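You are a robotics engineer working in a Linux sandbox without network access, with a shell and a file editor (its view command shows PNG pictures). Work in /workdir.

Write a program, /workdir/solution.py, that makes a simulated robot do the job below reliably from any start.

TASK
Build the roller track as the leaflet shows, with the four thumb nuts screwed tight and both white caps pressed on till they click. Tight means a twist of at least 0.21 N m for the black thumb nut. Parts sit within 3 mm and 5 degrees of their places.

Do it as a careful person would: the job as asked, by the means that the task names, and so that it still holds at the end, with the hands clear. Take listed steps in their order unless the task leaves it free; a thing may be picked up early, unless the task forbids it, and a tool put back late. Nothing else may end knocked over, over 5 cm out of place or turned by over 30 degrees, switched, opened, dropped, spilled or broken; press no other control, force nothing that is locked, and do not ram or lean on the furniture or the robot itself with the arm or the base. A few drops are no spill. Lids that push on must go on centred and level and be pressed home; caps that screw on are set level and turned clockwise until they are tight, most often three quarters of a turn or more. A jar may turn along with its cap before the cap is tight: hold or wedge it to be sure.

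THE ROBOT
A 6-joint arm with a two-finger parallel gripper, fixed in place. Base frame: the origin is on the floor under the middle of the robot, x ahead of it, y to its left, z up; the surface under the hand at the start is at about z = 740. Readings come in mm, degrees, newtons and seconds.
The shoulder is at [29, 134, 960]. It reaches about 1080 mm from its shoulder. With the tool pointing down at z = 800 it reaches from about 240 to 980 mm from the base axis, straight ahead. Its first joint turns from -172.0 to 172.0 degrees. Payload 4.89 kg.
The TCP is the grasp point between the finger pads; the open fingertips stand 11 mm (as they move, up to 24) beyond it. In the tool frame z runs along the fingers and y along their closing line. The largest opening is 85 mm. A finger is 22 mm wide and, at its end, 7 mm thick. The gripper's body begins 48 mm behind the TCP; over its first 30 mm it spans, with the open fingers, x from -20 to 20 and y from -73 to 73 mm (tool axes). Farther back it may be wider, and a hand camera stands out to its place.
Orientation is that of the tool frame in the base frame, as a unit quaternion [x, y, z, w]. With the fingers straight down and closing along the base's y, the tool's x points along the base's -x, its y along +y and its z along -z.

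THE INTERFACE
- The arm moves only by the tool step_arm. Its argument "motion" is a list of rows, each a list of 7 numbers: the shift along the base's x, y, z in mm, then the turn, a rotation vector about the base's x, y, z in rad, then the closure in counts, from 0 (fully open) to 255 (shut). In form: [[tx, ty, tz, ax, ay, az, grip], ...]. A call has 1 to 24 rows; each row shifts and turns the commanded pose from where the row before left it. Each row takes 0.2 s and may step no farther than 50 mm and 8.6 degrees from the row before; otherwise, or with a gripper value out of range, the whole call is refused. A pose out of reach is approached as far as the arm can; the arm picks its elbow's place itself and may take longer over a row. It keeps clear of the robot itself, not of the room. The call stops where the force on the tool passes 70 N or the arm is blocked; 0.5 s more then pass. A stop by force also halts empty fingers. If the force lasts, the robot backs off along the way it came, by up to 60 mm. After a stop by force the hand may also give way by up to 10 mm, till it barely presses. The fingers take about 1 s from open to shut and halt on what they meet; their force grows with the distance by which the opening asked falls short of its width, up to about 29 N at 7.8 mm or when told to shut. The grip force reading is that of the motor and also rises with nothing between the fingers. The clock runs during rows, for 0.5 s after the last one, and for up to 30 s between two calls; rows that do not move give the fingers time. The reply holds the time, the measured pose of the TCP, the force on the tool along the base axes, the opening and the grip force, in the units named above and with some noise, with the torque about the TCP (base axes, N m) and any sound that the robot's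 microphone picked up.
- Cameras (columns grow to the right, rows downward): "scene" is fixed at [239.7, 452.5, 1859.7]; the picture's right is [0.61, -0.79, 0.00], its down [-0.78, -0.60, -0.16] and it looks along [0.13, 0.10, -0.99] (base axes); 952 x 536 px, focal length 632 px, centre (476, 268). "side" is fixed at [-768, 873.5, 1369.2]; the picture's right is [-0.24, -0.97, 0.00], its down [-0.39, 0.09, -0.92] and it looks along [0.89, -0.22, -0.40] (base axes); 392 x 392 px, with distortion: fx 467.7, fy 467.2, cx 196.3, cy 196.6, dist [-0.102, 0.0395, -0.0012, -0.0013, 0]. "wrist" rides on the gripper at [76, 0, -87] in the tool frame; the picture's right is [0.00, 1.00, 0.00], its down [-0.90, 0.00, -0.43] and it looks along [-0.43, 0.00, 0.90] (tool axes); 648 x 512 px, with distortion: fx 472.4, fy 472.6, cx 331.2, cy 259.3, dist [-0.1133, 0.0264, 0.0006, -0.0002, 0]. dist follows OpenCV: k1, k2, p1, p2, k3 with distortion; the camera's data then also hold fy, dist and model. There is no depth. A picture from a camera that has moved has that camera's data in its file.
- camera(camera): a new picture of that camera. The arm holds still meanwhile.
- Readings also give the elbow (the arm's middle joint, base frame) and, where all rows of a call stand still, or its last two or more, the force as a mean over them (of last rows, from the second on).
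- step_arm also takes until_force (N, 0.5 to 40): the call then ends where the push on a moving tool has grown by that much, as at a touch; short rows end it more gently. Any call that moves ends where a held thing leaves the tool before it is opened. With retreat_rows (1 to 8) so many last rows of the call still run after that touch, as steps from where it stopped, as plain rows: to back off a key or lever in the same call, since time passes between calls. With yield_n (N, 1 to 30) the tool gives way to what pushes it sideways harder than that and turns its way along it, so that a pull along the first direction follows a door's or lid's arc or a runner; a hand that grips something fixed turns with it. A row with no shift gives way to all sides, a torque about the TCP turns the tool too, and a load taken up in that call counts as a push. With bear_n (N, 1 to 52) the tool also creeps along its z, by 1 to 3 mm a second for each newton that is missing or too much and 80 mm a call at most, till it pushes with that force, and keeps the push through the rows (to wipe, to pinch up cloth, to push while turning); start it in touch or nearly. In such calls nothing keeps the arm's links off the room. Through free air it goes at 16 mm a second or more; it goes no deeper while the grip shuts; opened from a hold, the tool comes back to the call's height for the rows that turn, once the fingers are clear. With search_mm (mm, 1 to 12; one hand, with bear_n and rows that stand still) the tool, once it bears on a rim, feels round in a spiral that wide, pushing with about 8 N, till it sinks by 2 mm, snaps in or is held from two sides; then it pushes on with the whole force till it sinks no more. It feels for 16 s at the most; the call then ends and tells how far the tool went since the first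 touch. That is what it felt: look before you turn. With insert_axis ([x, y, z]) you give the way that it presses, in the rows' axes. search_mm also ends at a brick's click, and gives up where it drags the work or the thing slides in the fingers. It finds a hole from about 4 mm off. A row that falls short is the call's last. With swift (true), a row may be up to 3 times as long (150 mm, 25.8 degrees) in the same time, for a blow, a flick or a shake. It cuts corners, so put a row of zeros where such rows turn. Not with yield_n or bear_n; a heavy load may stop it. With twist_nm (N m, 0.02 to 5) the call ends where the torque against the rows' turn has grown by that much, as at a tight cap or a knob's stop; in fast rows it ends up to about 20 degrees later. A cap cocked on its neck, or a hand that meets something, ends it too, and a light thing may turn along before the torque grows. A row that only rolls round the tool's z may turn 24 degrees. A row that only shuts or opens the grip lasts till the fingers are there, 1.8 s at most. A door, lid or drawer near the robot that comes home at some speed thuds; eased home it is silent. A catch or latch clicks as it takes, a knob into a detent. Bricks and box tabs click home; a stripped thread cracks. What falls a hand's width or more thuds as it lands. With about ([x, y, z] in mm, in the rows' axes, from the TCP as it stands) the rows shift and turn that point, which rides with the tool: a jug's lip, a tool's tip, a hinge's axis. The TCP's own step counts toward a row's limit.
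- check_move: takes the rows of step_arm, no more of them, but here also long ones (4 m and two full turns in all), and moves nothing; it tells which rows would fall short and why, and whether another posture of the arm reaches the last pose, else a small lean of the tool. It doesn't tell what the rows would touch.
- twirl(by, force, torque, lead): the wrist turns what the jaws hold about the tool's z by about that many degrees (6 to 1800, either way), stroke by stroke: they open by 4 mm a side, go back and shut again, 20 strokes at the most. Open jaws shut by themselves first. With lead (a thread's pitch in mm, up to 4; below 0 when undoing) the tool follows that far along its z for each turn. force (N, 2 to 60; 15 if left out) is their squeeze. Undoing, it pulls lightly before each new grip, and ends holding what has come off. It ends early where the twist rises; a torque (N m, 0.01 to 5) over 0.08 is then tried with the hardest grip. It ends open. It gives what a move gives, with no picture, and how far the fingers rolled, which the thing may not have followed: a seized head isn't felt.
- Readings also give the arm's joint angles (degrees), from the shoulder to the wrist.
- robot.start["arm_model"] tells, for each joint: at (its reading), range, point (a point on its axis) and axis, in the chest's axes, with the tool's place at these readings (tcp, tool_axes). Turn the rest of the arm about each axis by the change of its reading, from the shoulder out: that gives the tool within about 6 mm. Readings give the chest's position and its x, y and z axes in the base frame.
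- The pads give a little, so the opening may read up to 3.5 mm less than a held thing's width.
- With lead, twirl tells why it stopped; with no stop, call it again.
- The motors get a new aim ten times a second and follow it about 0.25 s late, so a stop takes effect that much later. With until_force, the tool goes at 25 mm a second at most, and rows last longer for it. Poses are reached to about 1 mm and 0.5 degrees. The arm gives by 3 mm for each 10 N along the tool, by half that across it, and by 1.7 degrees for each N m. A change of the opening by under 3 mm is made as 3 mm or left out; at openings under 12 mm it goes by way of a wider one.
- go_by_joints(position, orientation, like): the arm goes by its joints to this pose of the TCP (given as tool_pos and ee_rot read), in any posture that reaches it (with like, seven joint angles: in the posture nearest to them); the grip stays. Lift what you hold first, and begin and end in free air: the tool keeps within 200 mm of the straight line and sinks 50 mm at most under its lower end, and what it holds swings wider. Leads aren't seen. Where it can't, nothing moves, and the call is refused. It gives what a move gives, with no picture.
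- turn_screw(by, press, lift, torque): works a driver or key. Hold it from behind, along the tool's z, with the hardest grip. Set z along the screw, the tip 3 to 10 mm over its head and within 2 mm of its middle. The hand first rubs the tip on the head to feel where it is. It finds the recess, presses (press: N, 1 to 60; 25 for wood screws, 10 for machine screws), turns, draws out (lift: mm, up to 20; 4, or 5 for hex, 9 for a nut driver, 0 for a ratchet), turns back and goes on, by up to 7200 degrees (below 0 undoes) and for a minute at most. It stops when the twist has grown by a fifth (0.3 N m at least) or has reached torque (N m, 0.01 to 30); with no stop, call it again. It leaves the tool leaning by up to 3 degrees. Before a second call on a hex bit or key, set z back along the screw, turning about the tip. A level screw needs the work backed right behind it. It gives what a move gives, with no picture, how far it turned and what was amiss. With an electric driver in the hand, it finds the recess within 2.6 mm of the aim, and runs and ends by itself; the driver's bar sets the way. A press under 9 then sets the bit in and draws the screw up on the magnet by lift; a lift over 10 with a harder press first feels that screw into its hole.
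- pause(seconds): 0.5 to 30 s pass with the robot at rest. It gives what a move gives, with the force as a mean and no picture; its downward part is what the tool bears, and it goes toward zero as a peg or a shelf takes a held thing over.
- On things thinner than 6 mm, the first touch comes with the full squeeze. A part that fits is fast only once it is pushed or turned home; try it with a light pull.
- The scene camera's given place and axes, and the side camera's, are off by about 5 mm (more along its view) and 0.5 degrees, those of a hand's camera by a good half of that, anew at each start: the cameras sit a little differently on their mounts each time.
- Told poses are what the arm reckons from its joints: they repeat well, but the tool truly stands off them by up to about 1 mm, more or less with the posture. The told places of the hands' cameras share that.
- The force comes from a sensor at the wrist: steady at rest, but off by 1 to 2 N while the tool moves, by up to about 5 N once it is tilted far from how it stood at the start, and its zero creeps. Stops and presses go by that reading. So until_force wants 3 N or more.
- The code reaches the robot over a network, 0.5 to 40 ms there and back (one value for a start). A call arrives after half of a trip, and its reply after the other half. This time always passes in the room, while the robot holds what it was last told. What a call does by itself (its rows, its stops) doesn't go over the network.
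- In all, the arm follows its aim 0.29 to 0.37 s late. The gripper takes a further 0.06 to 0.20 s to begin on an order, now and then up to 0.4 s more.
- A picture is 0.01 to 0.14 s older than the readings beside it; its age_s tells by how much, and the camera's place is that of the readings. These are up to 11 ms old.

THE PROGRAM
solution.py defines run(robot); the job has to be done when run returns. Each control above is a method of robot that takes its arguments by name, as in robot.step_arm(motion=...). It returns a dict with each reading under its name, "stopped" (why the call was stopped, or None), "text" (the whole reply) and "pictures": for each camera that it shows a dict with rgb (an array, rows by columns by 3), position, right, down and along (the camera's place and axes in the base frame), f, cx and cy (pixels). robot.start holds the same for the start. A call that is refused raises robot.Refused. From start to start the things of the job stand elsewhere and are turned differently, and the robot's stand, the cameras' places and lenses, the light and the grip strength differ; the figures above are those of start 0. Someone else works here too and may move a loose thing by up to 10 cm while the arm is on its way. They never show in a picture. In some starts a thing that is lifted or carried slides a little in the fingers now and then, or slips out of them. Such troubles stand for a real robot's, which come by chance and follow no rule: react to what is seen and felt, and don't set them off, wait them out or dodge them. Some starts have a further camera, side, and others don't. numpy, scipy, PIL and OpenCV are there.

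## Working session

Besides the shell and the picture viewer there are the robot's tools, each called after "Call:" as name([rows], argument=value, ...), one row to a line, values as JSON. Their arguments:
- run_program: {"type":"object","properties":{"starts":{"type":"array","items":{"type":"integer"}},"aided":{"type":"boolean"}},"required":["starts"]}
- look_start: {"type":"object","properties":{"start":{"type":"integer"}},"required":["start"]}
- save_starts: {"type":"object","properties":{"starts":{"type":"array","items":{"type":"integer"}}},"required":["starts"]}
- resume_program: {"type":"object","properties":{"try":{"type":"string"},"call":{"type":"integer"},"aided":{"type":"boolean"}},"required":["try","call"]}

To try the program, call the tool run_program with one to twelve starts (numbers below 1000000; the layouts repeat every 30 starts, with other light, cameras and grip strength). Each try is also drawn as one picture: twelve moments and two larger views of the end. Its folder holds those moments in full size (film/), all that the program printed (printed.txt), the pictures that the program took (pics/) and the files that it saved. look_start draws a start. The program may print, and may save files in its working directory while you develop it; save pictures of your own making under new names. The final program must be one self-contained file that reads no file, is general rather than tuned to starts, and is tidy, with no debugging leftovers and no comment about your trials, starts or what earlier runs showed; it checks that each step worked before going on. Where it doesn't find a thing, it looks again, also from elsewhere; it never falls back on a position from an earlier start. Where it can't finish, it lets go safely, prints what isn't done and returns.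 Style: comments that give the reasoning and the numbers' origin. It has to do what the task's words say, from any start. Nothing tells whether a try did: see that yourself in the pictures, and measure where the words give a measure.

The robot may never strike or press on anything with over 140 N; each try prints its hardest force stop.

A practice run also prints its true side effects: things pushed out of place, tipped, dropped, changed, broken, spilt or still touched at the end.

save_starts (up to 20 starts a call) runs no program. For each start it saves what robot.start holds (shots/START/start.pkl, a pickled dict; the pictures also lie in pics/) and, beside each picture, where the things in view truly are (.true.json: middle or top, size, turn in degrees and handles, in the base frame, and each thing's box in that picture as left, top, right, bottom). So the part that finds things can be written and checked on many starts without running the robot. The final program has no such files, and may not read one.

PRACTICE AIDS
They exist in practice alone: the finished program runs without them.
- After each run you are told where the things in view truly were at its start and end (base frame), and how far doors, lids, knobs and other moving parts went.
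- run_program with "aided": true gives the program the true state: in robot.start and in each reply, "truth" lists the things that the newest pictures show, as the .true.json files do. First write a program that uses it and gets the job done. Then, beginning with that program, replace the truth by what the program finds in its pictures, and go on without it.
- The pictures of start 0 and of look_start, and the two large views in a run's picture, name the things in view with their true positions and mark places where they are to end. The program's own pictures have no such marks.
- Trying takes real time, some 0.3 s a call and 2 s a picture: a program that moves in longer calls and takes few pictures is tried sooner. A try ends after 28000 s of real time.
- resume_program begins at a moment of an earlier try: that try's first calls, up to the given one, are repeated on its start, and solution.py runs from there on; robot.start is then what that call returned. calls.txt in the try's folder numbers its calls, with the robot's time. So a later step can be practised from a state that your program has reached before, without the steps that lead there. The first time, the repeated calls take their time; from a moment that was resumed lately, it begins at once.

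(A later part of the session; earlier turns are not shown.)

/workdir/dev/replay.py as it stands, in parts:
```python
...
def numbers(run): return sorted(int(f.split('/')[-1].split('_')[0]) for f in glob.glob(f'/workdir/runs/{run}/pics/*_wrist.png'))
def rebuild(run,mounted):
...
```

```bash
cd /workdir && sed -n '686,800p' runs/055_start1007/log.txt | grep -v -E "^\s+(\?|guide|end stop|roller|thumb|cap)" | cut -c1-330; cat src/p2_kit.py | sed -n 1,155p
```

```text
> plan rail  30
< plan [3.3s] tool [-250.48  -55.57   29.19] tilt 21 roll 10 pitch 0 grasp [ 0.    0.   32.93] margin 16
> seize rail   16
   #347 t943/668 15  at [-234.1  -55.6   71. ] F [-0.3  0.4 -0.8] T [-0.05  0.02  0.  ] op 85.1/0 
  fit[seize] rail 0.86 [-262.27  -55.63   -0.84] [-0.86 -0.84 89.82] d=[-0.08 -0.13  0.66] [-1.31 -0.02  0.03]
    TRUE-est (own axes) [ 0.3 -0.2 -1. ] {'yaw': -135.0, 'tilt': 0, 'foot_top_z': [752.0, 776.0]}
   #349 t945/670 2  at [-234.1  -55.6   70.9] F [-0.3  0.2 -0.8] T [-0.01  0.04 -0.02] op 33.4/0 
   #350 t947/671 7 {'until_force': 6} at [-242.6  -55.4   48. ] F [ 0.1 -0.1 -0.8] T [ 0.01  0.06 -0.04] op 33.4/0 
   #351 t949/672 4 {'until_force': 6} at [-246.7  -55.6   36.6] F [-0.4  0.1 -0.7] T [-0.01  0.   -0.04] op 33.4/0 
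   #352 t950/673 3 {'until_force': 6} at [-249.7  -55.1   29.3] F [-0.4  0.4 -0.9] T [-0.06  0.03  0.01] op 33.4/0 
   #353 t952/675 2  at [-248.5  -54.4   33.4] F [ 0.9 -1.   2.8] T [ 0.06  0.04 -0.02] op 0.0/34 stops so far: 1, the hardest at 70 N | stopped in row 1: the force on the tool passed its limit at 70 N (the readings are from after the stop); the commanded pose is now the measured one
> let_go rail 16
   #354 t953/679 2  at [-248.4  -54.5   33.4] F [ 0.1 -0.4  0. ] T [-0.01  0.01 -0.01] op 33.8/0 stops so far: 1, the hardest at 70 N
   #355 t955/681 3 {'until_force': 8} at [-239.2  -54.4   56.7] F [-0.3  0.  -1.3] T [-0.02  0.06 -0.03] op 33.8/0 stops so far: 1, the hardest at 70 N
! seize: the fingers did not get round the rail
! draw_aside: the fingers did not get round the rail
! restage: the fingers did not get round the rail
!!! far rail: the fingers did not get round the rail
> recover
   #356 t956/681 2  at [-239.2  -54.4   56.7] F [-0.3 -0.  -1.6] T [ 0.    0.08 -0.04] op 33.8/0 stops so far: 1, the hardest at 70 N
   #357 t959/683 3 {'until_force': 8} at [-239.2  -55.3  103.2] F [-0.2  0.2 -1.8] T [-0.04  0.09 -0.01] op 33.8/0 stops so far: 1, the hardest at 70 N
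> follow_plate
   #358 t960/683 2  at [-239.2  -55.3  103. ] F [-0.3  0.2 -1.8] T [-0.07  0.06  0.  ] op 33.8/0 stops so far: 1, the hardest at 70 N
   #359 t962/684 2  at [-239.7  -55.1  103.1] F [-0.3  0.  -1.7] T [-0.03  0.07 -0.02] op 84.7/0 stops so far: 1, the hardest at 70 N
   #360 t964/686 10  at [  -0.5 -106.   189.8] F [ 0.5 -0.2 -0.2] T [-0.01  0.05  0.01] op 84.7/0 stops so far: 1, the hardest at 70 N
  fit[glance] base plate 0.97 [-0.19 -0.47  0.  ] [-0.   -0.   -0.05] d=[-0.19 -0.47  0.  ] [-0.   -0.   -0.05]
< follow_plate [4.2s] [0. 0. 0.] [0. 0. 0.]
> occupant rail 
   #362 t967/688 7  at [ 49.2  17.4 157.2] F [-0.   0.2 -0.2] T [ 0.08  0.02 -0.01] op 84.7/0 stops so far: 1, the hardest at 70 N
   #364 t968/690 6  at [-46.4  36.3 165. ] F [-0.3 -0.6  0.2] T [-0.01  0.11 -0.01] op 84.7/0 stops so far: 1, the hardest at 70 N
   #366 t974/694 24  at [ 48.8 108.3 162.4] F [-0.3 -1.  -0.3] T [ 0.16 -0.   -0.05] op 84.7/0 stops so far: 1, the hardest at 70 N
   #367 t975/694 2  at [ 48.3 108.2 162.1] F [-0.3 -0.5 -0.4] T [ 0.13 -0.05 -0.05] op 84.7/0 stops so far: 1, the hardest at 70 N
  fit[occupant] rail 0.00 [-0.7  95.05 31.36] [   1.1    51.96 -171.41] 
    TRUE-est (own axes) [243.8 140.7  55.2] {'yaw': -135.0, 'tilt': 90, 'foot_top_z': [752.0, 770.0]}
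  fit[occupant] rail 0.00 [-0.7  95.05 31.36] [   1.1    51.96 -171.41] 
    TRUE-est (own axes) [243.8 140.7  55.2] {'yaw': -135.0, 'tilt': 90, 'foot_top_z': [752.0, 770.0]}
< occupant [10.8s] None
   #369 t983/702 24  at [ 303.7 -168.9  292.5] F [-0.8  0.2 -0.6] T [-0.03 -0.04  0.  ] op 84.7/0 stops so far: 1, the hardest at 70 N
   #370 t984/702 1  at [ 303.5 -168.8  292.5] F [-0.7  0.3 -0.8] T [-0.07 -0.06  0.  ] op 84.7/0 stops so far: 1, the hardest at 70 N
   #372 t986/704 7  at [ 160.5 -172.5  291.6] F [-0.6  0.  -0.7] T [ 0.    0.04 -0.02] op 84.7/0 stops so far: 1, the hardest at 70 N
   #374 t988/707 7  at [  10.9 -171.5  290.6] F [-0.4 -0.1 -0.3] T [-0.01  0.08 -0.03] op 84.7/0 stops so far: 1, the hardest at 70 N
   #376 t990/709 7  at [-141.  -166.7  291.4] F [-0.6  0.   0. ] T [ 0.    0.07 -0.01] op 84.7/0 stops so far: 1, the hardest at 70 N
   #378 t993/711 7  at [-286.  -161.2  291.3] F [-0.3 -0.   0. ] T [ 0.03  0.04 -0.02] op 84.7/0 stops so far: 1, the hardest at 70 N
   #380 t995/713 7  at [-412.8 -170.1  284.7] F [-0.1 -0.3  0.3] T [-0.02  0.06 -0.04] op 84.7/0 stops so far: 1, the hardest at 70 N
> survey 
< survey [12.3s] 
       rail [-280.89  -55.17   -1.33] [ 0.14  0.39 89.73]
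       rail [-243.1   -55.46   -0.66] [11.01  9.17 89.87]
> inspect rail
   #382 t1011/730 14  at [-175.4 -107.2  144.9] F [ 0.3  0.2 -0.6] T [ 0.01  0.06 -0.03] op 84.7/0 stops so far: 1, the hardest at 70 N
   #384 t1013/732 7  at [-233.9  -12.7  159.1] F [ 0.7 -0.3  1. ] T [0.08 0.08 0.03] op 84.7/0 stops so far: 1, the hardest at 70 N
   #386 t1018/735 24  at [-316.5  -97.7  135.1] F [0.6 0.1 0.2] T [0.01 0.14 0.  ] op 84.7/0 stops so far: 1, the hardest at 70 N
   #387 t1019/735 1  at [-316.3  -97.5  135.2] F [ 0.6 -0.   0.1] T [0.05 0.13 0.02] op 84.7/0 stops so far: 1, the hardest at 70 N
  fit[inspect] rail 0.82 [-242.15  -55.53   -4.57] [69.21 68.92 69.2 ] 
    TRUE-est (own axes) [ 0.2 -0.2 -0.1] {'yaw': -135.0, 'tilt': 90, 'foot_top_z': [752.0, 770.0]}
  fit[inspect] rail 0.82 [-242.15  -55.53   -4.57] [69.21 68.92 69.2 ] 
    TRUE-est (own axes) [ 0.2 -0.2 -0.1] {'yaw': -135.0, 'tilt': 90, 'foot_top_z': [752.0, 770.0]}
< inspect [18.6s] True [-242.15  -55.53   -4.57] [69.21 68.92 69.2 ]
> inspect rail
   #389 t1033/748 24  at [-217.1 -106.2  143.7] F [-0.3  0.  -0.7] T [ 0.01 -0.01 -0.02] op 84.7/0 stops so far: 1, the hardest at 70 N
   #390 t1034/749 3  at [-212.8 -106.6  144.7] F [-0.2 -0.1 -0.8] T [ 0.06  0.01 -0.03] op 84.7/0 stops so far: 1, the hardest at 70 N
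   #392 t1036/750 7  at [-265.9  -22.2  156.9] F [ 0.5 -0.4  1. ] T [0.07 0.13 0.01] op 84.7/0 stops so far: 1, the hardest at 70 N
   #394 t1042/752 24  at [-354.5  -98.1  134.8] F [ 0.2  0.2 -0.1] T [ 0.01  0.08 -0.02] op 84.7/0 stops so far: 1, the hardest at 70 N
   #395 t1043/752 1  at [-354.5  -98.   134.7] F [0.5 0.2 0. ] T [ 0.01  0.11 -0.02] op 84.7/0 stops so far: 1, the hardest at 70 N
  fit[inspect] rail 0.91 [-280.95  -54.83   -1.55] [  0.03  -0.04 -90.28] 
    TRUE-est (own axes) [-0.2 -0.2 -0.3] {'yaw': 45.0, 'tilt': 0, 'foot_top_z': [752.0, 776.0]}
  fit[inspect] rail 0.91 [-280.95  -54.83   -1.55] [  0.03  -0.04 -90.28] 
    TRUE-est (own axes) [-0.2 -0.2 -0.3] {'yaw': 45.0, 'tilt': 0, 'foot_top_z': [752.0, 776.0]}
< inspect [17.0s] True [-280.95  -54.83   -1.55] [  0.03  -0.04 -90.28]
> plan rail  15 3 
< plan [0.2s] tool [-280.96  -54.83   15.88] tilt 0 roll 17 pitch 0 grasp [ 0.    0.   17.43] margin 7
> take rail   7
> seize rail   7
   #397 t1055/765 13  at [-281.7  -54.8   61. ] F [-0.1 -0.1 -0.1] T [ 0.04  0.02 -0.01] op 84.7/0 stops so far: 1, the hardest at 70 N
  fit[seize] rail 0.95 [-280.91  -55.21   -1.11] [  0.03   0.13 -90.25] d=[0.38 0.05 0.44] [-0.11  0.11  0.03]
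    TRUE-est (own axes) [-0.6 -0.3 -0.7] {'yaw': 45.0, 'tilt': 0, 'foot_top_z': [752.0, 776.0]}
   #399 t1057/766 2  at [-282.   -55.1   60.8] F [-0.  -0.1 -0.2] T [0.06 0.05 0.01] op 25.1/0 stops so far: 1, the hardest at 70 N
   #400 t1059/767 7 {'until_force': 6} at [-280.8  -55.4   36.2] F [ 0.2  0.4 -0.8] T [-0.04  0.08 -0.01] op 25.1/0 stops so far: 1, the hardest at 70 N
   #401 t1060/767 4 {'until_force': 6} at [-280.6  -54.9   24. ] F [-0.1  0.  -0.6] T [0.01 0.01 0.  ] op 25.1/0 stops so far: 1, the hardest at 70 N
   #402 t1062/767 3 {'until_force': 6} at [-280.8  -54.8   15.5] F [-0.1  0.1  0.2] T [ 0.01  0.01 -0.01] op 25.1/0 stops so far: 1, the hardest at 70 N
   #403 t1063/769 2  at [-280.8  -54.8   15.7] F [ 0.  -0.2  0.2] T [-0.63  0.02  0.08] op 17.9/42 stops so far: 1, the hardest at 70 N
   #404 t1067/771 5 {'until_force': 8} at [-280.8  -55.1  102.4] F [ 0.2  0.2 -2.1] T [-0.02  0.06 -0.01] op 17.9/42 stops so far: 1, the hardest at 70 N
> bring  15
   #405 t1071/773 14  at [ 0.8 84.4 92.6] F [-0.2 -0.1 -1.5] T [0.03 0.03 0.  ] op 17.9/42 stops so far: 1, the hardest at 70 N
  fit[has_slid] rail 0.91 [ 1.19 84.17 76.11] [   0.95    0.45 -179.81] d=[0.08 0.15 0.43] [-0.01  0.17  0.11]
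    TRUE-est (own axes) [ 0.2 -0.2 -0.5] {'yaw': -45.0, 'tilt': 0, 'foot_top_z': [828.0, 854.0]}
   #407 t1072/775 2 {'until_force': 5} at [-0.4 85.6 86.3] F [ 0.3 -0.  -1.4] T [0.02 0.08 0.  ] op 17.9/42 stops so far: 1, the hardest at 70 N
   #408 t1073/775 2 {'until_force': 5} at [-0.1 85.6 81. ] F [ 0.1 -0.1 -1.7] T [0.   0.04 0.01] op 17.9/41 stops so far: 1, the hardest at 70 N
   #409 t1078/779 22 {'until_force': 4} at [ 0.3 85.7 29.8] F [ 0.1 -0.3  0.3] T [ 0.06  0.08 -0.01] op 17.9/42 stops so far: 1, the hardest at 70 N | stopped in row 22: FORCE

# ---------------------------------------------------------------------------------------------
# The kit and the hand, as measured in close pictures
# ---------------------------------------------------------------------------------------------

# The plate's frame: origin in the middle of its top, x towards the two pins, y towards the leaflet.
PLATE = (155.5, 97.5)
MAT_X, MAT_Y = (-430, 430), (-225, 115)
TABLE_X, TABLE_Y = (-600, 600), (-260, 600)
MAT_Z, TABLE_Z = -14, -26
PLATE_OVER_FLOOR = 766                  # the table's 740 and the 26 above
STUD_X, STUD_Y, STUD_TOP = 140, 85, 49
PIN_Y, PIN_TOP = 28, 55
NOTCHES = (-112.5, -67.5, -22.5, 22.5, 67.5, 112.5)


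def turns(axis, *degrees):
    return [rotation(axis * d) for d in degrees]


def both(first, then):
    return [b @ a for a in first for b in then]


class Kind:
    """One sort of part. Its frame is at its middle, with z up as it is mounted and x lengthwise.

    band     the range of z in which the pads are to hold it; they always close along its y
    holds    the places along it at which it may be held, towards the camera's side of the hand
    lies     the rotations in which it may be found lying
    alike    the rotations that leave it the same
    axis     the axis that it is round about, if any
    core     if its colour can't be told at its outline: how far that is shrunk towards its middle to take it
    hulls    the convex pieces that make its outline
    creases  closed lines on its faces, each with the face's normal; holes the same for dark patches
    """

    def __init__(self, name, colour, count, size, band, lies, alike, holds=(0,), axis=None, core=None,
                 hulls=None, creases=(), holes=()):
        self.name, self.colour, self.count, self.half = name, colour, count, np.array(size) / 2
        self.band, self.holds, self.lies, self.alike, self.axis, self.core = band, holds, lies, alike, axis, core
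        self.corners = box(*zip(-self.half, self.half))
        self.hulls, self.creases, self.holes = hulls or [self.corners], creases, holes
        self.points = np.vstack(self.hulls)
        self.width = size[1]

    def lying(self, R):
        """The part turned so and resting on the ground, in the frame of an upright one."""
        return Pose(Z * (-(self.points @ R[2]).min() - self.half[2]), R)


def block(name, colour, count, size, hole_x, notches=(), **more):
    x, y, z = np.array(size) / 2
    holes = [(ring(4.7, side * z, end * hole_x), side * Z) for side in (1, -1) for end in (1, -1)]
    creases = [(rectangle((-x, x), (-y, y), side * z), side * Z) for side in (1, -1)]
    creases += [(rectangle((-x, x), (-z, z), side * y)[:, [0, 2, 1]], side * Y) for side in (1, -1)]
    # A notch runs in by 11 from the rail's +y side. It is 12 wide at the top and 8.6 below, and 12 deep.
    for at, side in itertools.product(notches, (1, -1)):
        creases += [(box([at + 6 * side], (y - 10, y - 3), [z]), Z), (box([at + 4.3 * side], [y], (z - 3, z - 10)), Y)]
    return Kind(name, colour, count, size, creases=creases, holes=holes, **more)


def end_ring(end):
    """The upper side of the black ring, 3 wide, at one end of a roller's tube."""
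    arc = ring(12.5, 71 * end)[np.arange(-5, 6), ::-1]
    return np.vstack([arc, arc[::-1] + 3 * end * X]), Z


END_FOR_END = turns(Z, 0, 180)
ANY_SPIN = turns(Z, *range(0, 360, 15))
ANY_WAY_UP = turns(X, 0, 180) + both(turns(X, 45, 90), ANY_SPIN[::3])
RAIL = block("rail", "blue", 2, (304, 18, 24), STUD_X, NOTCHES, band=(-6, 12), holds=(0, 45, -45),
             lies=both(turns(X, 0, 90, -90, 180), END_FOR_END), alike=turns(Z, 0))
BAR = block("guide bar", "yellow", 2, (304, 18, 16), STUD_X, band=(0, 8), holds=(0, 45, -45),
            lies=turns(X, 0, 90), alike=END_FOR_END)
STOP = block("end stop", "red", 1, (90, 16, 46), PIN_Y, band=(10, 23),
             lies=turns(X, 0, 90), alike=both(END_FOR_END, turns(X, 0, 180)))
NUT = Kind("thumb nut", "black", 4, (29.5, 29.5, 16), band=(-3, 8), lies=ANY_WAY_UP, alike=ANY_SPIN, axis=Z,
           hulls=[lathe((14.75, -3), (14.75, 8)), lathe((8, -8), (8, -3))],
           holes=[(ring(4.25, 8), Z), (ring(4.25, -8), -Z)])
# A cap's shaded sides take on the mat's green, and a roller's flanks mirror what is round it.
CAP = Kind("cap", "white", 2, (16, 16, 17), band=(-8.5, 5.5), holds=(0, 5), lies=ANY_WAY_UP, alike=ANY_SPIN, axis=Z,
           core=0.3, hulls=[lathe((8, -8.5), (8, 5.5), (5, 8.5))], holes=[(ring(4.2, -8.5), -Z)])
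ROLLER = Kind("roller", "steel", 6, (172, 25, 25), band=(-7, 7), lies=turns(X, 0), axis=X, core=(0.9, 0.3, 0.3),
              alike=both(END_FOR_END, turns(X, 0, *range(-30, 31, 4))), holes=[end_ring(1), end_ring(-1)],
              hulls=[lathe((12.5, -71), (12.5, 71))[:, ::-1], lathe((4, -86), (4, 86))[:, ::-1]])
KINDS = (RAIL, BAR, STOP, ROLLER, NUT, CAP)
BASE = Kind("base plate", "grey", 1, (2 * PLATE[0], 2 * PLATE[1], -MAT_Z), band=None, lies=None, alike=None,
            hulls=[rectangle((-PLATE[0], PLATE[0]), (-PLATE[1], PLATE[1]), 0)])       # its top, whose edges are sharp


def solids(*spans):
    """(middle, half sizes) of boxes that are given by their ranges in x, y and z."""
    return [(Pose(np.mean(span, 1)), np.ptp(span, axis=1) / 2) for span in spans]


# The table, the mat and the cradle's two wooden sides stay put; the plate, with its posts, can slide.
FURNITURE = solids((TABLE_X, TABLE_Y, (TABLE_Z - 80, TABLE_Z)), (MAT_X, MAT_Y, (-60, MAT_Z)),
                   *[((x - 4, x + 4), (-210, 100), (MAT_Z, 5)) for x in (225, 385)])
POSTS = [(x * STUD_X, y * STUD_Y, STUD_TOP) for x in (1, -1) for y in (1, -1)]
POSTS += [(STUD_X, y * PIN_Y, PIN_TOP) for y in (1, -1)]
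# All that the finished track can hide of the plate's edges: rails with bars, nuts, and the end stop.
TRACK = [box((-152, 152), (y - 9, y + 9), (0, 40)) for y in (STUD_Y, -STUD_Y)]
TRACK += [box((x - 15, x + 15), (y - 15, y + 15), (45, 56)) for x, y, _ in POSTS[:4]]
TRACK += [box((STUD_X - 8, STUD_X + 8), (-45, 45), (0, 63))]
FITTINGS = solids(((-PLATE[0], PLATE[0]), (-PLATE[1], PLATE[1]), (-60, 0)),
                  *[((x - 4, x + 4), (y - 4, y + 4), (0, top)) for x, y, top in POSTS])

STEEPEST = 67                           # leaning farther, the gripper's body meets the table

# The wrist camera in the tool's frame, as the robot tells it.
CAMERA = Pose((76.4, 0.05, -86.7), [[0, -0.90266, -0.43036], [1, 0, 0], [0, -0.43036, 0.90266]])


def tip_length(opening):
    """How far the fingertips stand beyond the TCP: they swing on links 57 mm long."""
    return 24.5 - 57.15 + np.sqrt(57.15 ** 2 - (opening / 2 - 6.1) ** 2)


def finger_hulls(opening):
    """Pad, back, knuckle and links of both fingers, each as the corners of a sheared box."""
    h, t = opening / 2, tip_length(opening)

    def piece(width, z0, ys0, z1, ys1):
        return np.vstack([box((-width, width), ys0, [z0]), box((-width, width), ys1, [z1])])

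    pieces = [piece(11, t, (h, h + 7), t - 38, (h, h + 7)),
              piece(8, t - 5, (h + 7, h + 12), t - 38, (h + 7, h + 16)),
              piece(20, t - 36, (h + 1, h + 19), t - 52, (h + 1, h + 19)),
              piece(20, t - 46, (h + 3, h + 33), -85, (8, 52 + h / 2))]
    return [corners * [1, side, 1] for side in (1, -1) for corners in pieces]


def fill(corners, spacing):
    """Points on the skin of a sheared box, at most `spacing` apart."""
    grid = corners.reshape(2, 2, 2, 3)
    for axis in range(3):
        first, last = np.split(grid, 2, axis)
        n = int(np.linalg.norm(last - first, axis=-1).max() / spacing) + 2
        grid = np.concatenate([first + t * (last - first) for t in np.linspace(0, 1, n)], axis)
    skin = np.ones(grid.shape[:3], bool)
    skin[1:-1, 1:-1, 1:-1] = False
    return grid[skin]


@functools.lru_cache(None)
def finger_points(opening):
    # Pads and backs come near the studs, 8 thick, so their points lie closer than that.
    return np.vstack([fill(hull, 6 if i % 4 < 2 else 14) for i, hull in enumerate(finger_hulls(opening))])


# Balls (x, y, z, radius) round the gripper's body, the camera and the wrist, in the tool's frame.
HAND_BALLS = np.array([[0, 0, -115, 42], [0, 0, -150, 42], [0, 0, -190, 48], [0, 0, -242, 62],
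                       [85, 0, -105, 32], [50, 0, -130, 25]], float)
```

```bash
cd /workdir && cat src/p3_vision.py; cat src/p1_geometry.py | sed -n 1,40p
```

```text
# ---------------------------------------------------------------------------------------------
# Pictures
# ---------------------------------------------------------------------------------------------

class View:
    """A picture with its camera. For the wrist camera, opening tells what the fingers hide and
    mount how the camera really sits against its told place."""

    def __init__(self, picture, opening=None, mount=Pose()):
        self.rgb = picture["rgb"].astype(np.float32)
        u, _, vt = np.linalg.svd(np.column_stack([picture[k] for k in ("right", "down", "along")]))
        self.told = Pose(picture["position"], u @ vt)
        self.tool = self.told @ CAMERA.inv()
        self.f = np.array([picture["f"], picture.get("fy", picture["f"])])
        self.c = np.array([picture["cx"], picture["cy"]])
        self.dist = np.array(picture.get("dist", np.zeros(5)), float)
        self.opening = opening
        self.maps = {}
        self.set_mount(mount)

    def set_mount(self, mount, margin=4):
        self.pose = self.told @ mount
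        self.free = np.zeros(self.rgb.shape[:2], np.uint8)
        self.free[3:-3, 3:-3] = 1
        if self.opening is not None:
            self.hide([self.tool(hull) for hull in finger_hulls(self.opening)], margin)

    def hide(self, hulls, margin):
        for hull in hulls:
            outline = cv2.convexHull(self.project(hull).astype(np.int32))
            cv2.fillConvexPoly(self.free, outline, 0)
            cv2.polylines(self.free, [outline], True, 0, 2 * margin)

    def flat(self, points, pose=None):
        pose = pose or self.pose
        d = (points - pose.p) @ pose.R
        return d[..., :2] / np.maximum(d[..., 2:], 1.0)

    def project(self, points, pose=None):
        flat = self.flat(points, pose)
        x, y = flat[..., 0], flat[..., 1]
        k1, k2, p1, p2, k3 = self.dist
        r2 = np.minimum(x * x + y * y, 1.2)     # beyond the corners the lens model folds back
        g = 1 + r2 * (k1 + r2 * (k2 + r2 * k3))
        bent = [x * g + p2 * r2 + 2 * x * (p1 * y + p2 * x), y * g + p1 * r2 + 2 * y * (p1 * y + p2 * x)]
        return np.clip(np.stack(bent, -1) * self.f + self.c, -2e4, 2e4)

    def likeness(self, colour):
        """0 to 1 for each pixel. Ratios of the channels don't mind shadows; the mat, whose green
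        is known, takes out the camera's cast and exposure."""
        if colour not in self.maps:
            log = np.log(cv2.GaussianBlur(self.rgb, (0, 0), 1.0) + 4)
            light = log[..., 1]
            a, b = light - log[..., 0], log[..., 2] - light
            mat = (a > 0.3) & (b < 0) & (b > -0.45)
            if mat.mean() > 0.02:
                a, b = a - np.median(a[mat]) + 0.55, b - np.median(b[mat]) - 0.15
            light = light - (np.median(light[mat]) if mat.mean() > 0.02 else np.log(75))
            grey = ramp(np.hypot(a - 0.09, b - 0.07), 0.32, 0.18)
            self.maps = {"green": ramp(a - b, 0.3, 0.6) * ramp(a, 0.1, 0.3), "blue": ramp(b, 0.3, 0.55),
                         "yellow": ramp(-b, 0.55, 0.95), "red": ramp(-a, 0.35, 0.85),
                         "black": grey * ramp(light, 0.3, 0), "white": grey * ramp(light, -0.1, 0.35),
                         "steel": grey * ramp(light, -0.5, -0.1), "grey": grey, "dark": -light}
            self.maps = {name: image.astype(np.float32) for name, image in self.maps.items()}
        return self.maps[colour]


def sample(image, pixels):
    pixels = pixels.astype(np.float32)
    return cv2.remap(image, pixels[..., 0], pixels[..., 1], cv2.INTER_LINEAR)


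def along_line(view, pose, corners, spacing=3):
    """Points about every `spacing` px round a closed line, with their pixels and outward normals."""
    ahead = np.roll(corners, -1, 0) - corners
    px = view.project(pose(corners))
    ends = np.concatenate([[0], np.cumsum(np.linalg.norm(np.roll(px, -1, 0) - px, axis=1) + 1e-9)])
    n = int(np.clip(ends[-1] / spacing, 12, 500))
    s = (np.arange(n) + 0.5) * ends[-1] / n
    i = np.searchsorted(ends, s) - 1
    points = corners[i] + ahead[i] * ((s - ends[i]) / (ends[i + 1] - ends[i]))[:, None]
    pixels = view.project(pose(points))
    tangents = unit(view.project(pose(points + 0.1 * unit(ahead[i]))) - pixels)
    sense = 1 if cv2.contourArea(view.flat(pose(corners)).astype(np.float32), oriented=True) > 0 else -1
    return points, pixels, tangents[:, ::-1] * [sense, -sense]


def find_edges(view, image, pixels, normals, reach, least):
    """The strongest step within reach across each normal, to a fraction of a pixel. In a colour
    picture any step counts, in a likeness only a fall. Also tells which points could be seen and
    which had a step of at least `least`."""
    steps = np.arange(-reach - 1.5, reach + 1.6, 0.5)
    lines = pixels[:, None] + steps[None, :, None] * normals[:, None]
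    sideways = (normals[:, ::-1] * [1, -1])[:, None]
    profile = sum(sample(image, lines + k * sideways) for k in (-1.2, 0, 1.2)) / 3
    slope = profile[:, :-4] - profile[:, 4:]
    slope = np.linalg.norm(slope, axis=-1) if slope.ndim == 3 else slope
    at = steps[2:-2]
    k = np.argmax(slope[:, 1:-1] * (1 - 0.3 * (at[1:-1] / reach) ** 2), 1) + 1
    a, b, c = (slope[np.arange(len(k)), k + d] for d in (-1, 0, 1))
    offset = at[k] + 0.5 * np.clip(0.5 * (c - a) / np.maximum(2 * b - a - c, 1e-6), -1, 1)
    found = pixels + offset[:, None] * normals
    seen = (sample(view.free, np.stack([pixels, found], 1)) > 0).all(1)
    return found, seen, seen & (b > least) & (b >= 0.97 * np.maximum(a, c))


def solve(residuals, spread, scale, so_far=0):
    """The step that best clears the residuals, with Cauchy weights against false edges. spread is
    how far each unknown is expected to go in all, so_far how far it has gone."""
    n = len(spread)
    hold = np.diag(1 / np.asarray(spread, float) ** 2)
    x = np.zeros(n)
    r = residuals(x)
    J = np.column_stack([(residuals(1e-3 * e) - r) / 1e-3 for e in np.eye(n)])
    for _ in range(6):
        e = r + J @ x
        w = 1 / (1 + (e / scale) ** 2)
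        x = x - np.linalg.solve(J.T @ (J * w[:, None]) + hold, J.T @ (w * e) + hold @ (x + so_far))
    return x


def visible_lines(view, kind, pose):
    """(sort, points, pixels, normals) for each line of a part that this view should show."""
    outlines = [hull[cv2.convexHull(view.flat(pose(hull)).astype(np.float32), returnPoints=False)[:, 0]]
                for hull in kind.hulls]
    for corners in outlines:
        points, pixels, normals = along_line(view, pose, corners)
        outer = np.ones(len(points), bool)
        for other in outlines:
            if other is not corners:
                shape = view.project(pose(other)).astype(np.float32)
                outer &= [cv2.pointPolygonTest(shape, tuple(p), False) < 0 for p in pixels]
        if outer.any():
            yield "outline", points[outer], pixels[outer], normals[outer]
    eye = pose.inv()(view.pose.p)
    for sort, lines in (("crease", kind.creases), ("hole", kind.holes)):
        for corners, normal in lines:
            if unit(eye - corners.mean(0)) @ normal > 0.3:
                yield sort, *along_line(view, pose, corners, 1.5 if sort == "hole" else 3)


def match_lines(view, kind, pose, reach):
    """Where the part's lines really are. From afar only the part's colour and the dark of its
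    holes tell its edges from others; close up the plain picture is sharper."""
    for sort, points, pixels, normals in visible_lines(view, kind, pose):
        if sort == "hole":
            edges = find_edges(view, view.likeness("dark"), pixels, normals, min(reach, 6), 0.08)
        elif reach <= 3:
            edges = find_edges(view, view.rgb, pixels, normals, reach, 7)
        elif sort == "outline":
            edges = find_edges(view, view.likeness(kind.colour), pixels, normals, reach, 0.12)
        else:
            continue
        yield sort, points, pixels, normals, *edges


FREE, FLAT = (20, 20, 20, 30, 30, 30), (20, 20, 0.01, 0.01, 0.01, 5)
WIDE, NARROW = (24, 12, 6, 4, 3, 2, 2), (5, 3, 3, 2, 2)


def fit(kind, pose, views, spread=FREE, reaches=WIDE):
    """Draws a part's pose onto its edges in the views, looking for them within so many px each time.
    spread: see solve; along and about the part's axes."""
    if kind.axis is not None:           # a spin about its own axis doesn't show
        spread = np.where(np.r_[0, 0, 0, kind.axis], 0.01, spread)
    moved = np.zeros(6)
    for reach in reaches:
        matches = []
        for view in views:
            lines = [(points[good], found[good], normals[good])
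                     for _, points, _, normals, found, _, good in match_lines(view, kind, pose, reach)]
            if lines:
                matches.append((view, *map(np.vstack, zip(*lines))))
        if not matches:
            break

        def residuals(x):
            there = pose.nudged(x)
            return np.concatenate([((view.project(there(points)) - found) * normals).sum(1)
                                   for view, points, found, normals in matches])

        step = solve(residuals, spread, max(0.5, reach / 4), moved)
        pose, moved = pose.nudged(step), moved + step
    return pose


def judge(kind, pose, views):
    """How well the views bear a pose out, as (evidence, agreement). The evidence ranks poses: each
    point of a line adds to it if an edge is there and takes from it if not, so a pose gains nothing
    by hiding holes and notches. The agreement, from 0 to 1, tells a part from a look-alike."""
    hits = {"colour": [], "outline": [], "crease": [], "hole": []}
    for view in views:
        for sort, points, pixels, normals, found, seen, good in match_lines(view, kind, pose, 3):
            hits[sort].extend((good * np.exp(-((found - pixels) ** 2).sum(1) / 3))[seen])
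            if sort == "outline":
                inside = view.project(pose(points * kind.core)) if kind.core else pixels - 3 * normals
                hits["colour"].extend(sample(view.likeness(kind.colour), inside[None])[0][seen])
    if len(hits["outline"]) < 20:
        return -np.inf, 0.0
    evidence = sum(np.sum(hits[sort]) - 0.4 * len(hits[sort]) for sort in ("outline", "crease", "hole"))
    return evidence, np.sqrt(np.mean(hits["colour"]) * np.mean(hits["outline"] + hits["hole"]))


def likeliest(kind, poses, views):
    """The agreement and the pose of the one with the most evidence."""
    (_, agreement), pose = max(((judge(kind, pose, views), pose) for pose in poses), key=lambda result: result[0])
    return agreement, pose


def measure(kind, guesses, views):
    """The best fit from any of the guesses, with its agreement. Shaded sides can draw a free fit
    askew, so each guess is also fitted without letting it tip at first."""
    poses = [fit(kind, guess, views) for guess in guesses]
    for guess in guesses:
        untipped = fit(kind, guess, views, np.r_[FREE[:3], np.where(np.abs(guess.R[2]) > 0.9, 30, 0.01)])
        poses.append(fit(kind, untipped, views, FREE, NARROW))
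    return likeliest(kind, poses, views)
"""Builds the roller track: rails, rollers, guide bars, thumb nuts, end stop and caps, in the leaflet's order.

The scene camera only shows where the mat lies. All else is measured with the wrist camera, by fitting
the edges of simple models of the parts to pictures from several sides. Parts are set in by feel, and
each step is checked, by sight or by force, before the next. After any trouble the table is looked at
anew and the step is tried again.
"""
import contextlib
import functools
import itertools

import cv2
import numpy as np
from scipy.spatial.transform import Rotation

# ---------------------------------------------------------------------------------------------
# Geometry (mm and degrees throughout)
# ---------------------------------------------------------------------------------------------

X, Y, Z = np.eye(3)


def unit(v):
    return v / np.maximum(np.linalg.norm(v, axis=-1, keepdims=True), 1e-12)


def cross(a, b):
    """As np.cross for two vectors, but many times faster."""
    return np.array([a[1] * b[2] - a[2] * b[1], a[2] * b[0] - a[0] * b[2], a[0] * b[1] - a[1] * b[0]])


def rotation(vector):
    """The matrix of a rotation vector in degrees."""
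    return cv2.Rodrigues(np.radians(np.asarray(vector, float)))[0]


def rotation_vector(R):
    return np.degrees(Rotation.from_matrix(R).as_rotvec())
```

```bash
cd /workdir && ls dev; cat dev/util.py | head -60; grep -h -A1 -E "^> plan (guide bar|rail|end stop)" runs/0[2-5]*/log.txt | grep -v "^--" | paste - - | awk '{for(i=1;i<=NF;i++){if($i=="tilt")t=$(i+1); if($i=="pitch")p=$(i+1)}; if(t-p>4) print}' | cut -c1-200 | tail -40
```

```text
__pycache__
base.py
cal.pk
caps.py
crop.py
driver.py
ends.py
fallen_x.py
farcap.py
final_052.py
geo.py
harness.py
mont.py
plantest.py
plates.pk
rect.py
replay.py
stuck_x.py
topple_x.py
unused.py
util.py
vis.py
import pickle,sys,glob,json,time,os
for _f in sorted(glob.glob('/workdir/src/p*.py')): exec(compile(open(_f).read(),_f,'exec'))
np.set_printoptions(suppress=True,precision=2,linewidth=200)
def load(f,opening=85.2,mount=Pose()):
    p,r=pickle.load(open(f,'rb')); return View(p,opening,mount)
def canvas(v,sc=2,g=0.7):
    return cv2.resize((255*(v.rgb[...,::-1]/255)**g).astype(np.uint8),None,fx=sc,fy=sc,interpolation=cv2.INTER_CUBIC)
def dots(im,q,col,sc=2,r=1):
    for x,y in q:
        if abs(x)<2000 and abs(y)<2000: cv2.circle(im,(int(((x+.5)*sc-.5)*16),int(((y+.5)*sc-.5)*16)),r*16,col,-1,cv2.LINE_AA,4)
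def save(f,ims,cols,flip=True):
    ims=[np.ascontiguousarray(i[::-1,::-1]) if flip else i for i in ims]
    while len(ims)%cols: ims.append(ims[0]*0)
    cv2.imwrite(f,np.vstack([np.hstack(ims[i:i+cols]) for i in range(0,len(ims),cols)]))
def truth(s): return json.load(open(f'/workdir/shots/{s%30}/pics/000_scene.true.json'))['things']
def overlay(v,kind,pose,size=400,half=None,at=None,lines=True):
    q=v.project(pose(kind.points)); c=(q.max(0)+q.min(0))/2 if at is None else v.project(pose(at)); h=half or np.ptp(q,axis=0).max()/2+12
    sc=size/(2*h); M=np.array([[sc,0,size/2-sc*c[0]],[0,sc,size/2-sc*c[1]]])
    im=(255*(v.rgb[...,::-1]/255)**0.6); im=(im*(0.6+0.4*v.free[...,None])).astype(np.uint8); im=cv2.warpAffine(im,M,(size,size),flags=cv2.INTER_CUBIC)
    if lines:
      for sort,P,px,n,f,seen,good in match_lines(v,kind,pose,3):
        dots(im,px@M[:,:2].T+M[:,2],(0,0,255) if sort!='crease' else (255,0,255),1)
    return im
def pic(run,n,opening=85.2,mount=Pose()):
    f=sorted(glob.glob(f'/workdir/runs/{run}/pics/*_wrist.json'))[1+shots(run).index(n)][:-5]; p=json.load(open(f+'.json')); p['rgb']=cv2.imread(f+'.png')[...,::-1]; return View(p,opening,mount)
def cp(run,name): return pickle.load(open(f'/workdir/runs/{run}/cp_{name}.pk','rb'))
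def run_of(s): return f'{18+s//10:03d}_start{s}'
def shots(run): return [int(l.split()[0]) for l in open(f'/workdir/runs/{run}/calls.txt') if 'camera' in l]
> plan rail  30 2.2	< plan [0.5s] tool [-45.9  105.76  31.57] tilt 18 roll -88 pitch 0 grasp [45.    0.   20.43] margin 16
> plan rail  30 2.2	< plan [0.6s] tool [43.27 93.51 31.95] tilt 18 roll -93 pitch 0 grasp [-45.     0.    20.43] margin 16
> plan rail  30 2.2	< plan [1.0s] tool [-2.86 82.43 48.67] tilt 12 roll 81 pitch 0 grasp [ 0.    0.   17.43] margin 16
> plan rail  30 2.2	< plan [0.6s] tool [-2.56 82.75 47.88] tilt 12 roll -99 pitch 0 grasp [ 0.    0.   17.43] margin 16
> plan rail  30 2.2	< plan [0.8s] tool [42.13 83.13 50.87] tilt 12 roll 78 pitch 0 grasp [-45.     0.    17.43] margin 16
> plan rail  30 2.2	< plan [0.9s] tool [-47.81  82.78  44.65] tilt 12 roll 84 pitch 0 grasp [45.    0.   17.43] margin 16
> plan rail  30 2.2	< plan [1.0s] tool [-47.92  82.54  44.75] tilt 12 roll -96 pitch 0 grasp [45.    0.   17.43] margin 16
> plan rail  30 2.2	< plan [0.6s] tool [41.68 83.43 50.46] tilt 12 roll -102 pitch 0 grasp [-45.     0.    17.43] margin 16
> plan rail  30 2.2	< plan [1.0s] tool [ 0.24 94.4  31.74] tilt 18 roll 78 pitch 0 grasp [ 0.    0.   20.43] margin 16
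> plan rail  30 2.2	< plan [1.0s] tool [ 0.85 97.93 31.53] tilt 18 roll -103 pitch 0 grasp [ 0.    0.   20.43] margin 16
> plan rail  30 2.2	< plan [0.9s] tool [-43.2   93.64  31.65] tilt 18 roll 79 pitch 0 grasp [45.    0.   20.43] margin 16
> plan rail  30 2.2	< plan [0.9s] tool [-42.85  95.66  31.43] tilt 17 roll -101 pitch 0 grasp [45.    0.   20.43] margin 16
> plan rail  15 3 	< plan [0.5s] tool [-41.31 105.95  32.69] tilt 18 roll 73 pitch 0 grasp [ 0.    0.   22.93] margin 16
> plan rail  15 3 	< plan [0.8s] tool [  2.82 105.44  32.6 ] tilt 18 roll 74 pitch 0 grasp [ 0.    0.   22.93] margin 16
> plan rail  30 2.2	< plan [1.9s] tool [-0.63 93.18 31.51] tilt 18 roll 87 pitch 0 grasp [ 0.    0.   20.43] margin 16
> plan rail  30 2.2	< plan [2.2s] tool [47.67 90.41 32.92] tilt 15 roll 82 pitch 10 grasp [-48.03   0.    20.16] margin 16
> plan rail  30 2.2	< plan [0.7s] tool [-0.6  92.01 32.49] tilt 15 roll -94 pitch 0 grasp [ 0.    0.   20.43] margin 16
> plan rail  30 2.2	< plan [0.9s] tool [-46.01  94.64  32.5 ] tilt 15 roll -92 pitch 0 grasp [45.    0.   20.43] margin 16
> plan rail  30 2.2	< plan [1.6s] tool [39.15 93.15 32.82] tilt 18 roll 84 pitch 0 grasp [-45.     0.    20.43] margin 16
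> plan rail  30 2.2	< plan [0.9s] tool [-50.49 101.38  31.54] tilt 18 roll -91 pitch 0 grasp [45.    0.   20.43] margin 16
> plan rail  30 2.2	< plan [0.5s] tool [-5.48 99.09 32.58] tilt 13 roll -94 pitch 0 grasp [ 0.    0.   20.43] margin 16
> plan rail  30 2.2	< plan [0.9s] tool [-51.32 101.3   31.64] tilt 18 roll 89 pitch 0 grasp [45.    0.   20.43] margin 16
> plan rail  30 2.2	< plan [0.5s] tool [-6.35 98.86 32.59] tilt 14 roll 86 pitch 0 grasp [ 0.    0.   20.43] margin 16
> plan rail  30 2.2	< plan [0.7s] tool [37.47 94.67 32.33] tilt 18 roll -97 pitch 0 grasp [-45.     0.    20.43] margin 16
> plan rail  30 2.2	< plan [0.6s] tool [-8.61 98.77 32.22] tilt 18 roll 86 pitch 0 grasp [ 0.    0.   20.43] margin 16
> plan rail  30 2.2	< plan [0.6s] tool [-14.27 111.78  31.7 ] tilt 18 roll 88 pitch 0 grasp [ 0.    0.   20.43] margin 16
> plan rail  15 3 	< plan [0.5s] tool [-253.42  -84.61   21.24] tilt 7 roll 14 pitch 0 grasp [ 0.    0.   22.93] margin 16
> plan rail  15 3 	< plan [0.5s] tool [-253.55  -84.41   21.08] tilt 7 roll 14 pitch 0 grasp [ 0.    0.   22.93] margin 16
> plan rail  15 3 	< plan [0.4s] tool [-251.72 -129.48   18.34] tilt 14 roll 13 pitch 0 grasp [-45.     0.    20.43] margin 16
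> plan rail  15 3 	< plan [0.5s] tool [-250.73  -87.92   20.33] tilt 17 roll 15 pitch 10 grasp [-3.46  0.   22.62] margin 16
> plan rail  15 3 	< plan [0.8s] tool [-253.58  -84.56   21.12] tilt 7 roll 14 pitch 0 grasp [ 0.    0.   22.93] margin 16
> plan rail  30	< plan [3.4s] tool [-244.33  -56.07   29.17] tilt 21 roll 9 pitch 0 grasp [ 0.    0.   32.93] margin 16
> plan rail  15 3 	< plan [0.7s] None
> plan rail  15 3 	< plan [0.9s] None
> plan rail  30	< plan [5.0s] tool [-246.06  -55.92   29.11] tilt 21 roll 9 pitch 0 grasp [ 0.    0.   32.93] margin 16
> plan rail  30	< plan [3.1s] tool [-246.31  -56.     29.25] tilt 22 roll 9 pitch 0 grasp [ 0.    0.   32.93] margin 16
> plan rail  30	< plan [2.8s] tool [-247.62  -55.94   29.52] tilt 21 roll 10 pitch 0 grasp [ 0.    0.   32.93] margin 16
> plan rail  15 3 	< plan [0.7s] None
> plan rail  15 3 	< plan [0.7s] None
> plan rail  30	< plan [3.3s] tool [-250.48  -55.57   29.19] tilt 21 roll 10 pitch 0 grasp [ 0.    0.   32.93] margin 16
```

```bash
cd /workdir && cat dev/replay.py; cat /tmp/sub.py; grep -n camera runs/055_start1007/calls.txt | head -80 | cut -c1-80 | tr '\n' ';'; ls runs/055_start1007/pics | wc -l; ls runs/055_start1007/pics | head -20
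```

```text
"""Rebuilds a Job from the pictures of a finished try, for offline checks."""
import sys; sys.path.insert(0,'/workdir/dev')
from util import *
class Fake:
    Refused=Exception
    def __init__(s,start): s.start=start
def picture(run,n,cam='wrist'):
    f=f'/workdir/runs/{run}/pics/{n:03d}_{cam}'; p=json.load(open(f+'.json')); p['rgb']=cv2.imread(f+'.png')[...,::-1]; return p
def numbers(run): return sorted(int(f.split('/')[-1].split('_')[0]) for f in glob.glob(f'/workdir/runs/{run}/pics/*_wrist.png'))
def rebuild(run,mounted):
    s=int(run.split('start')[1]); job=Job(Fake(pickle.load(open(f'/workdir/shots/{s%30}/start.pkl','rb'))))
    sc=int(sorted(glob.glob(f'/workdir/runs/{run}/pics/*_scene.png'))[0].split('/')[-1].split('_')[0])
    table=find_mat(View(picture(run,sc,'scene'))); ns=[n for n in numbers(run) if n>sc][:11]
    views=[View(picture(run,n),85.2) for n in ns]
    plate,job.mount,miss=calibrate(table,views,5); job.table=job.plate=plate; job.first=views
    for name,kind,where in job.steps()[:mounted]:
        part=Part(kind,plate@where); part.mounted=True; job.parts.append(part)
    job.view=lambda n,opening=85.2: View(picture(run,n),opening,job.mount)
    return job
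def sub(f,a,b):
    import glob
    f=glob.glob(f'/workdir/src/p{f}*.py')[0] if isinstance(f,int) else f
    s=open(f).read(); assert s.count(a)==1,(f,a,s.count(a)); open(f,'w').write(s.replace(a,b))
2:2 6.1 s camera;4:4 8.2 s camera;6:6 10.4 s camera;8:8 12.5 s camera;10:10 14.7 s camera;12:12 16.8 s camera;14:14 20.5 s camera;16:16 23.5 s camera;18:18 26.0 s camera;20:20 28.8 s camera;22:22 31.5 s camera;30:30 48.9 s camera;32:32 72.7 s camera;34:34 74.8 s camera;37:37 81.3 s camera;39:39 94.3 s camera;43:43 99.9 s camera;46:46 103.7 s camera;54:54 120.3 s camera;56:56 122.8 s camera;58:58 124.9 s camera;60:60 127.1 s camera;62:62 129.2 s camera;64:64 131.3 s camera;66:66 133.5 s camera;68:68 152.3 s camera;70:70 154.4 s camera;73:73 160.9 s camera;76:76 182.7 s camera;78:78 184.8 s camera;81:81 191.2 s camera;83:83 209.3 s camera;94:94 228.1 s camera;96:96 230.3 s camera;98:98 232.3 s camera;101:101 238.9 s camera;104:104 249.5 s camera;106:106 251.7 s camera;108:108 253.8 s camera;110:110 255.9 s camera;112:112 258.1 s camera;114:114 260.2 s camera;116:116 276.1 s camera;118:118 278.2 s camera;121:121 284.7 s camera;124:124 307.5 s camera;126:126 309.7 s camera;129:129 316.1 s camera;131:131 339.4 s camera;142:142 358.6 s camera;144:144 360.8 s camera;146:146 362.8 s camera;149:149 369.4 s camera;152:152 378.9 s camera;154:154 381.1 s camera;156:156 383.2 s camera;158:158 385.3 s camera;160:160 387.5 s camera;162:162 389.6 s camera;164:164 406.0 s camera;166:166 408.1 s camera;169:169 414.6 s camera;171:171 428.6 s camera;181:181 445.1 s camera;183:183 447.4 s camera;185:185 449.3 s camera;188:188 455.9 s camera;191:191 466.8 s camera;193:193 469.0 s camera;195:195 471.1 s camera;197:197 473.2 s camera;199:199 475.4 s camera;201:201 477.5 s camera;203:203 494.1 s camera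;205:205 496.2 s camera;208:208 502.6 s camera;211:211 520.5 s camera;213:213 522.7 s camera;216:216 529.1 s camera;218:218 548.9 s camera;336
056_wrist.json
056_wrist.png
059_wrist.json
059_wrist.png
069_wrist.json
069_wrist.png
072_wrist.json
072_wrist.png
074_wrist.json
074_wrist.png
076_wrist.json
076_wrist.png
078_wrist.json
078_wrist.png
081_wrist.json
081_wrist.png
083_wrist.json
083_wrist.png
086_wrist.json
086_wrist.png
```

```bash
cd /workdir && grep -n -E "^[0-9]+ " runs/055_start1007/calls.txt | sed -n '40,75p' | cut -c1-100; cat > /tmp/t1.py <<'E'
import sys; sys.path.insert(0,'/workdir/dev')
from replay import *
job=rebuild('052_start1007',0)
run='055_start1007'
ns=numbers(run); print(ns)
E
python3 /tmp/t1.py
```

```text
40:40 95.5 s step_arm
41:41 97.2 s step_arm
42:42 99.8 s step_arm
43:43 99.9 s camera
44:44 102.2 s step_arm
45:45 103.7 s step_arm
46:46 103.7 s camera
47:47 106.1 s step_arm
48:48 109.2 s step_arm
49:49 111.7 s step_arm
50:50 115.0 s step_arm
51:51 116.2 s step_arm
52:52 118.3 s step_arm
53:53 120.2 s step_arm
54:54 120.3 s camera
55:55 122.8 s step_arm
56:56 122.8 s camera
57:57 124.9 s step_arm
58:58 124.9 s camera
59:59 127.0 s step_arm
60:60 127.1 s camera
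61:61 129.2 s step_arm
62:62 129.2 s camera
63:63 131.3 s step_arm
64:64 131.3 s camera
65:65 133.5 s step_arm
66:66 133.5 s camera
67:67 152.3 s step_arm
68:68 152.3 s camera
69:69 154.4 s step_arm
70:70 154.4 s camera
71:71 160.0 s step_arm
72:72 160.9 s step_arm
73:73 160.9 s camera
74:74 181.3 s step_arm
75:75 182.6 s step_arm
[56, 59, 69, 72, 74, 76, 78, 81, 83, 86, 88, 92, 96, 98, 102, 105, 117, 119, 121, 125, 128, 131, 133, 135, 137, 139, 142, 144, 147, 151, 153, 156, 159, 171, 173, 175, 178, 182, 184, 186, 188, 190, 192, 195, 197, 200, 203, 213, 215, 217, 221, 224, 226, 228, 230, 232, 234, 237, 239, 242, 246, 248, 251, 254, 265, 267, 269, 273, 276, 278, 280, 282, 284, 286, 289, 291, 294, 296, 307, 309, 311, 314, 317, 319, 321, 323, 325, 327, 330, 332, 335, 337, 348, 350, 352, 355, 358, 360, 362, 364, 366, 368, 371, 373, 376, 379, 381, 384, 387, 398, 400, 402, 405, 408, 410, 412, 415, 417, 419, 421, 423, 426, 429, 432, 435, 437, 450, 452, 455, 458, 461, 463, 465, 467, 469, 471, 473, 475, 478, 482, 484, 487, 489, 497, 507, 509, 512, 515, 517, 519, 522, 524, 532, 544, 546, 549, 551, 559, 571, 573, 576, 578, 586, 588, 598, 600, 603, 606]
```

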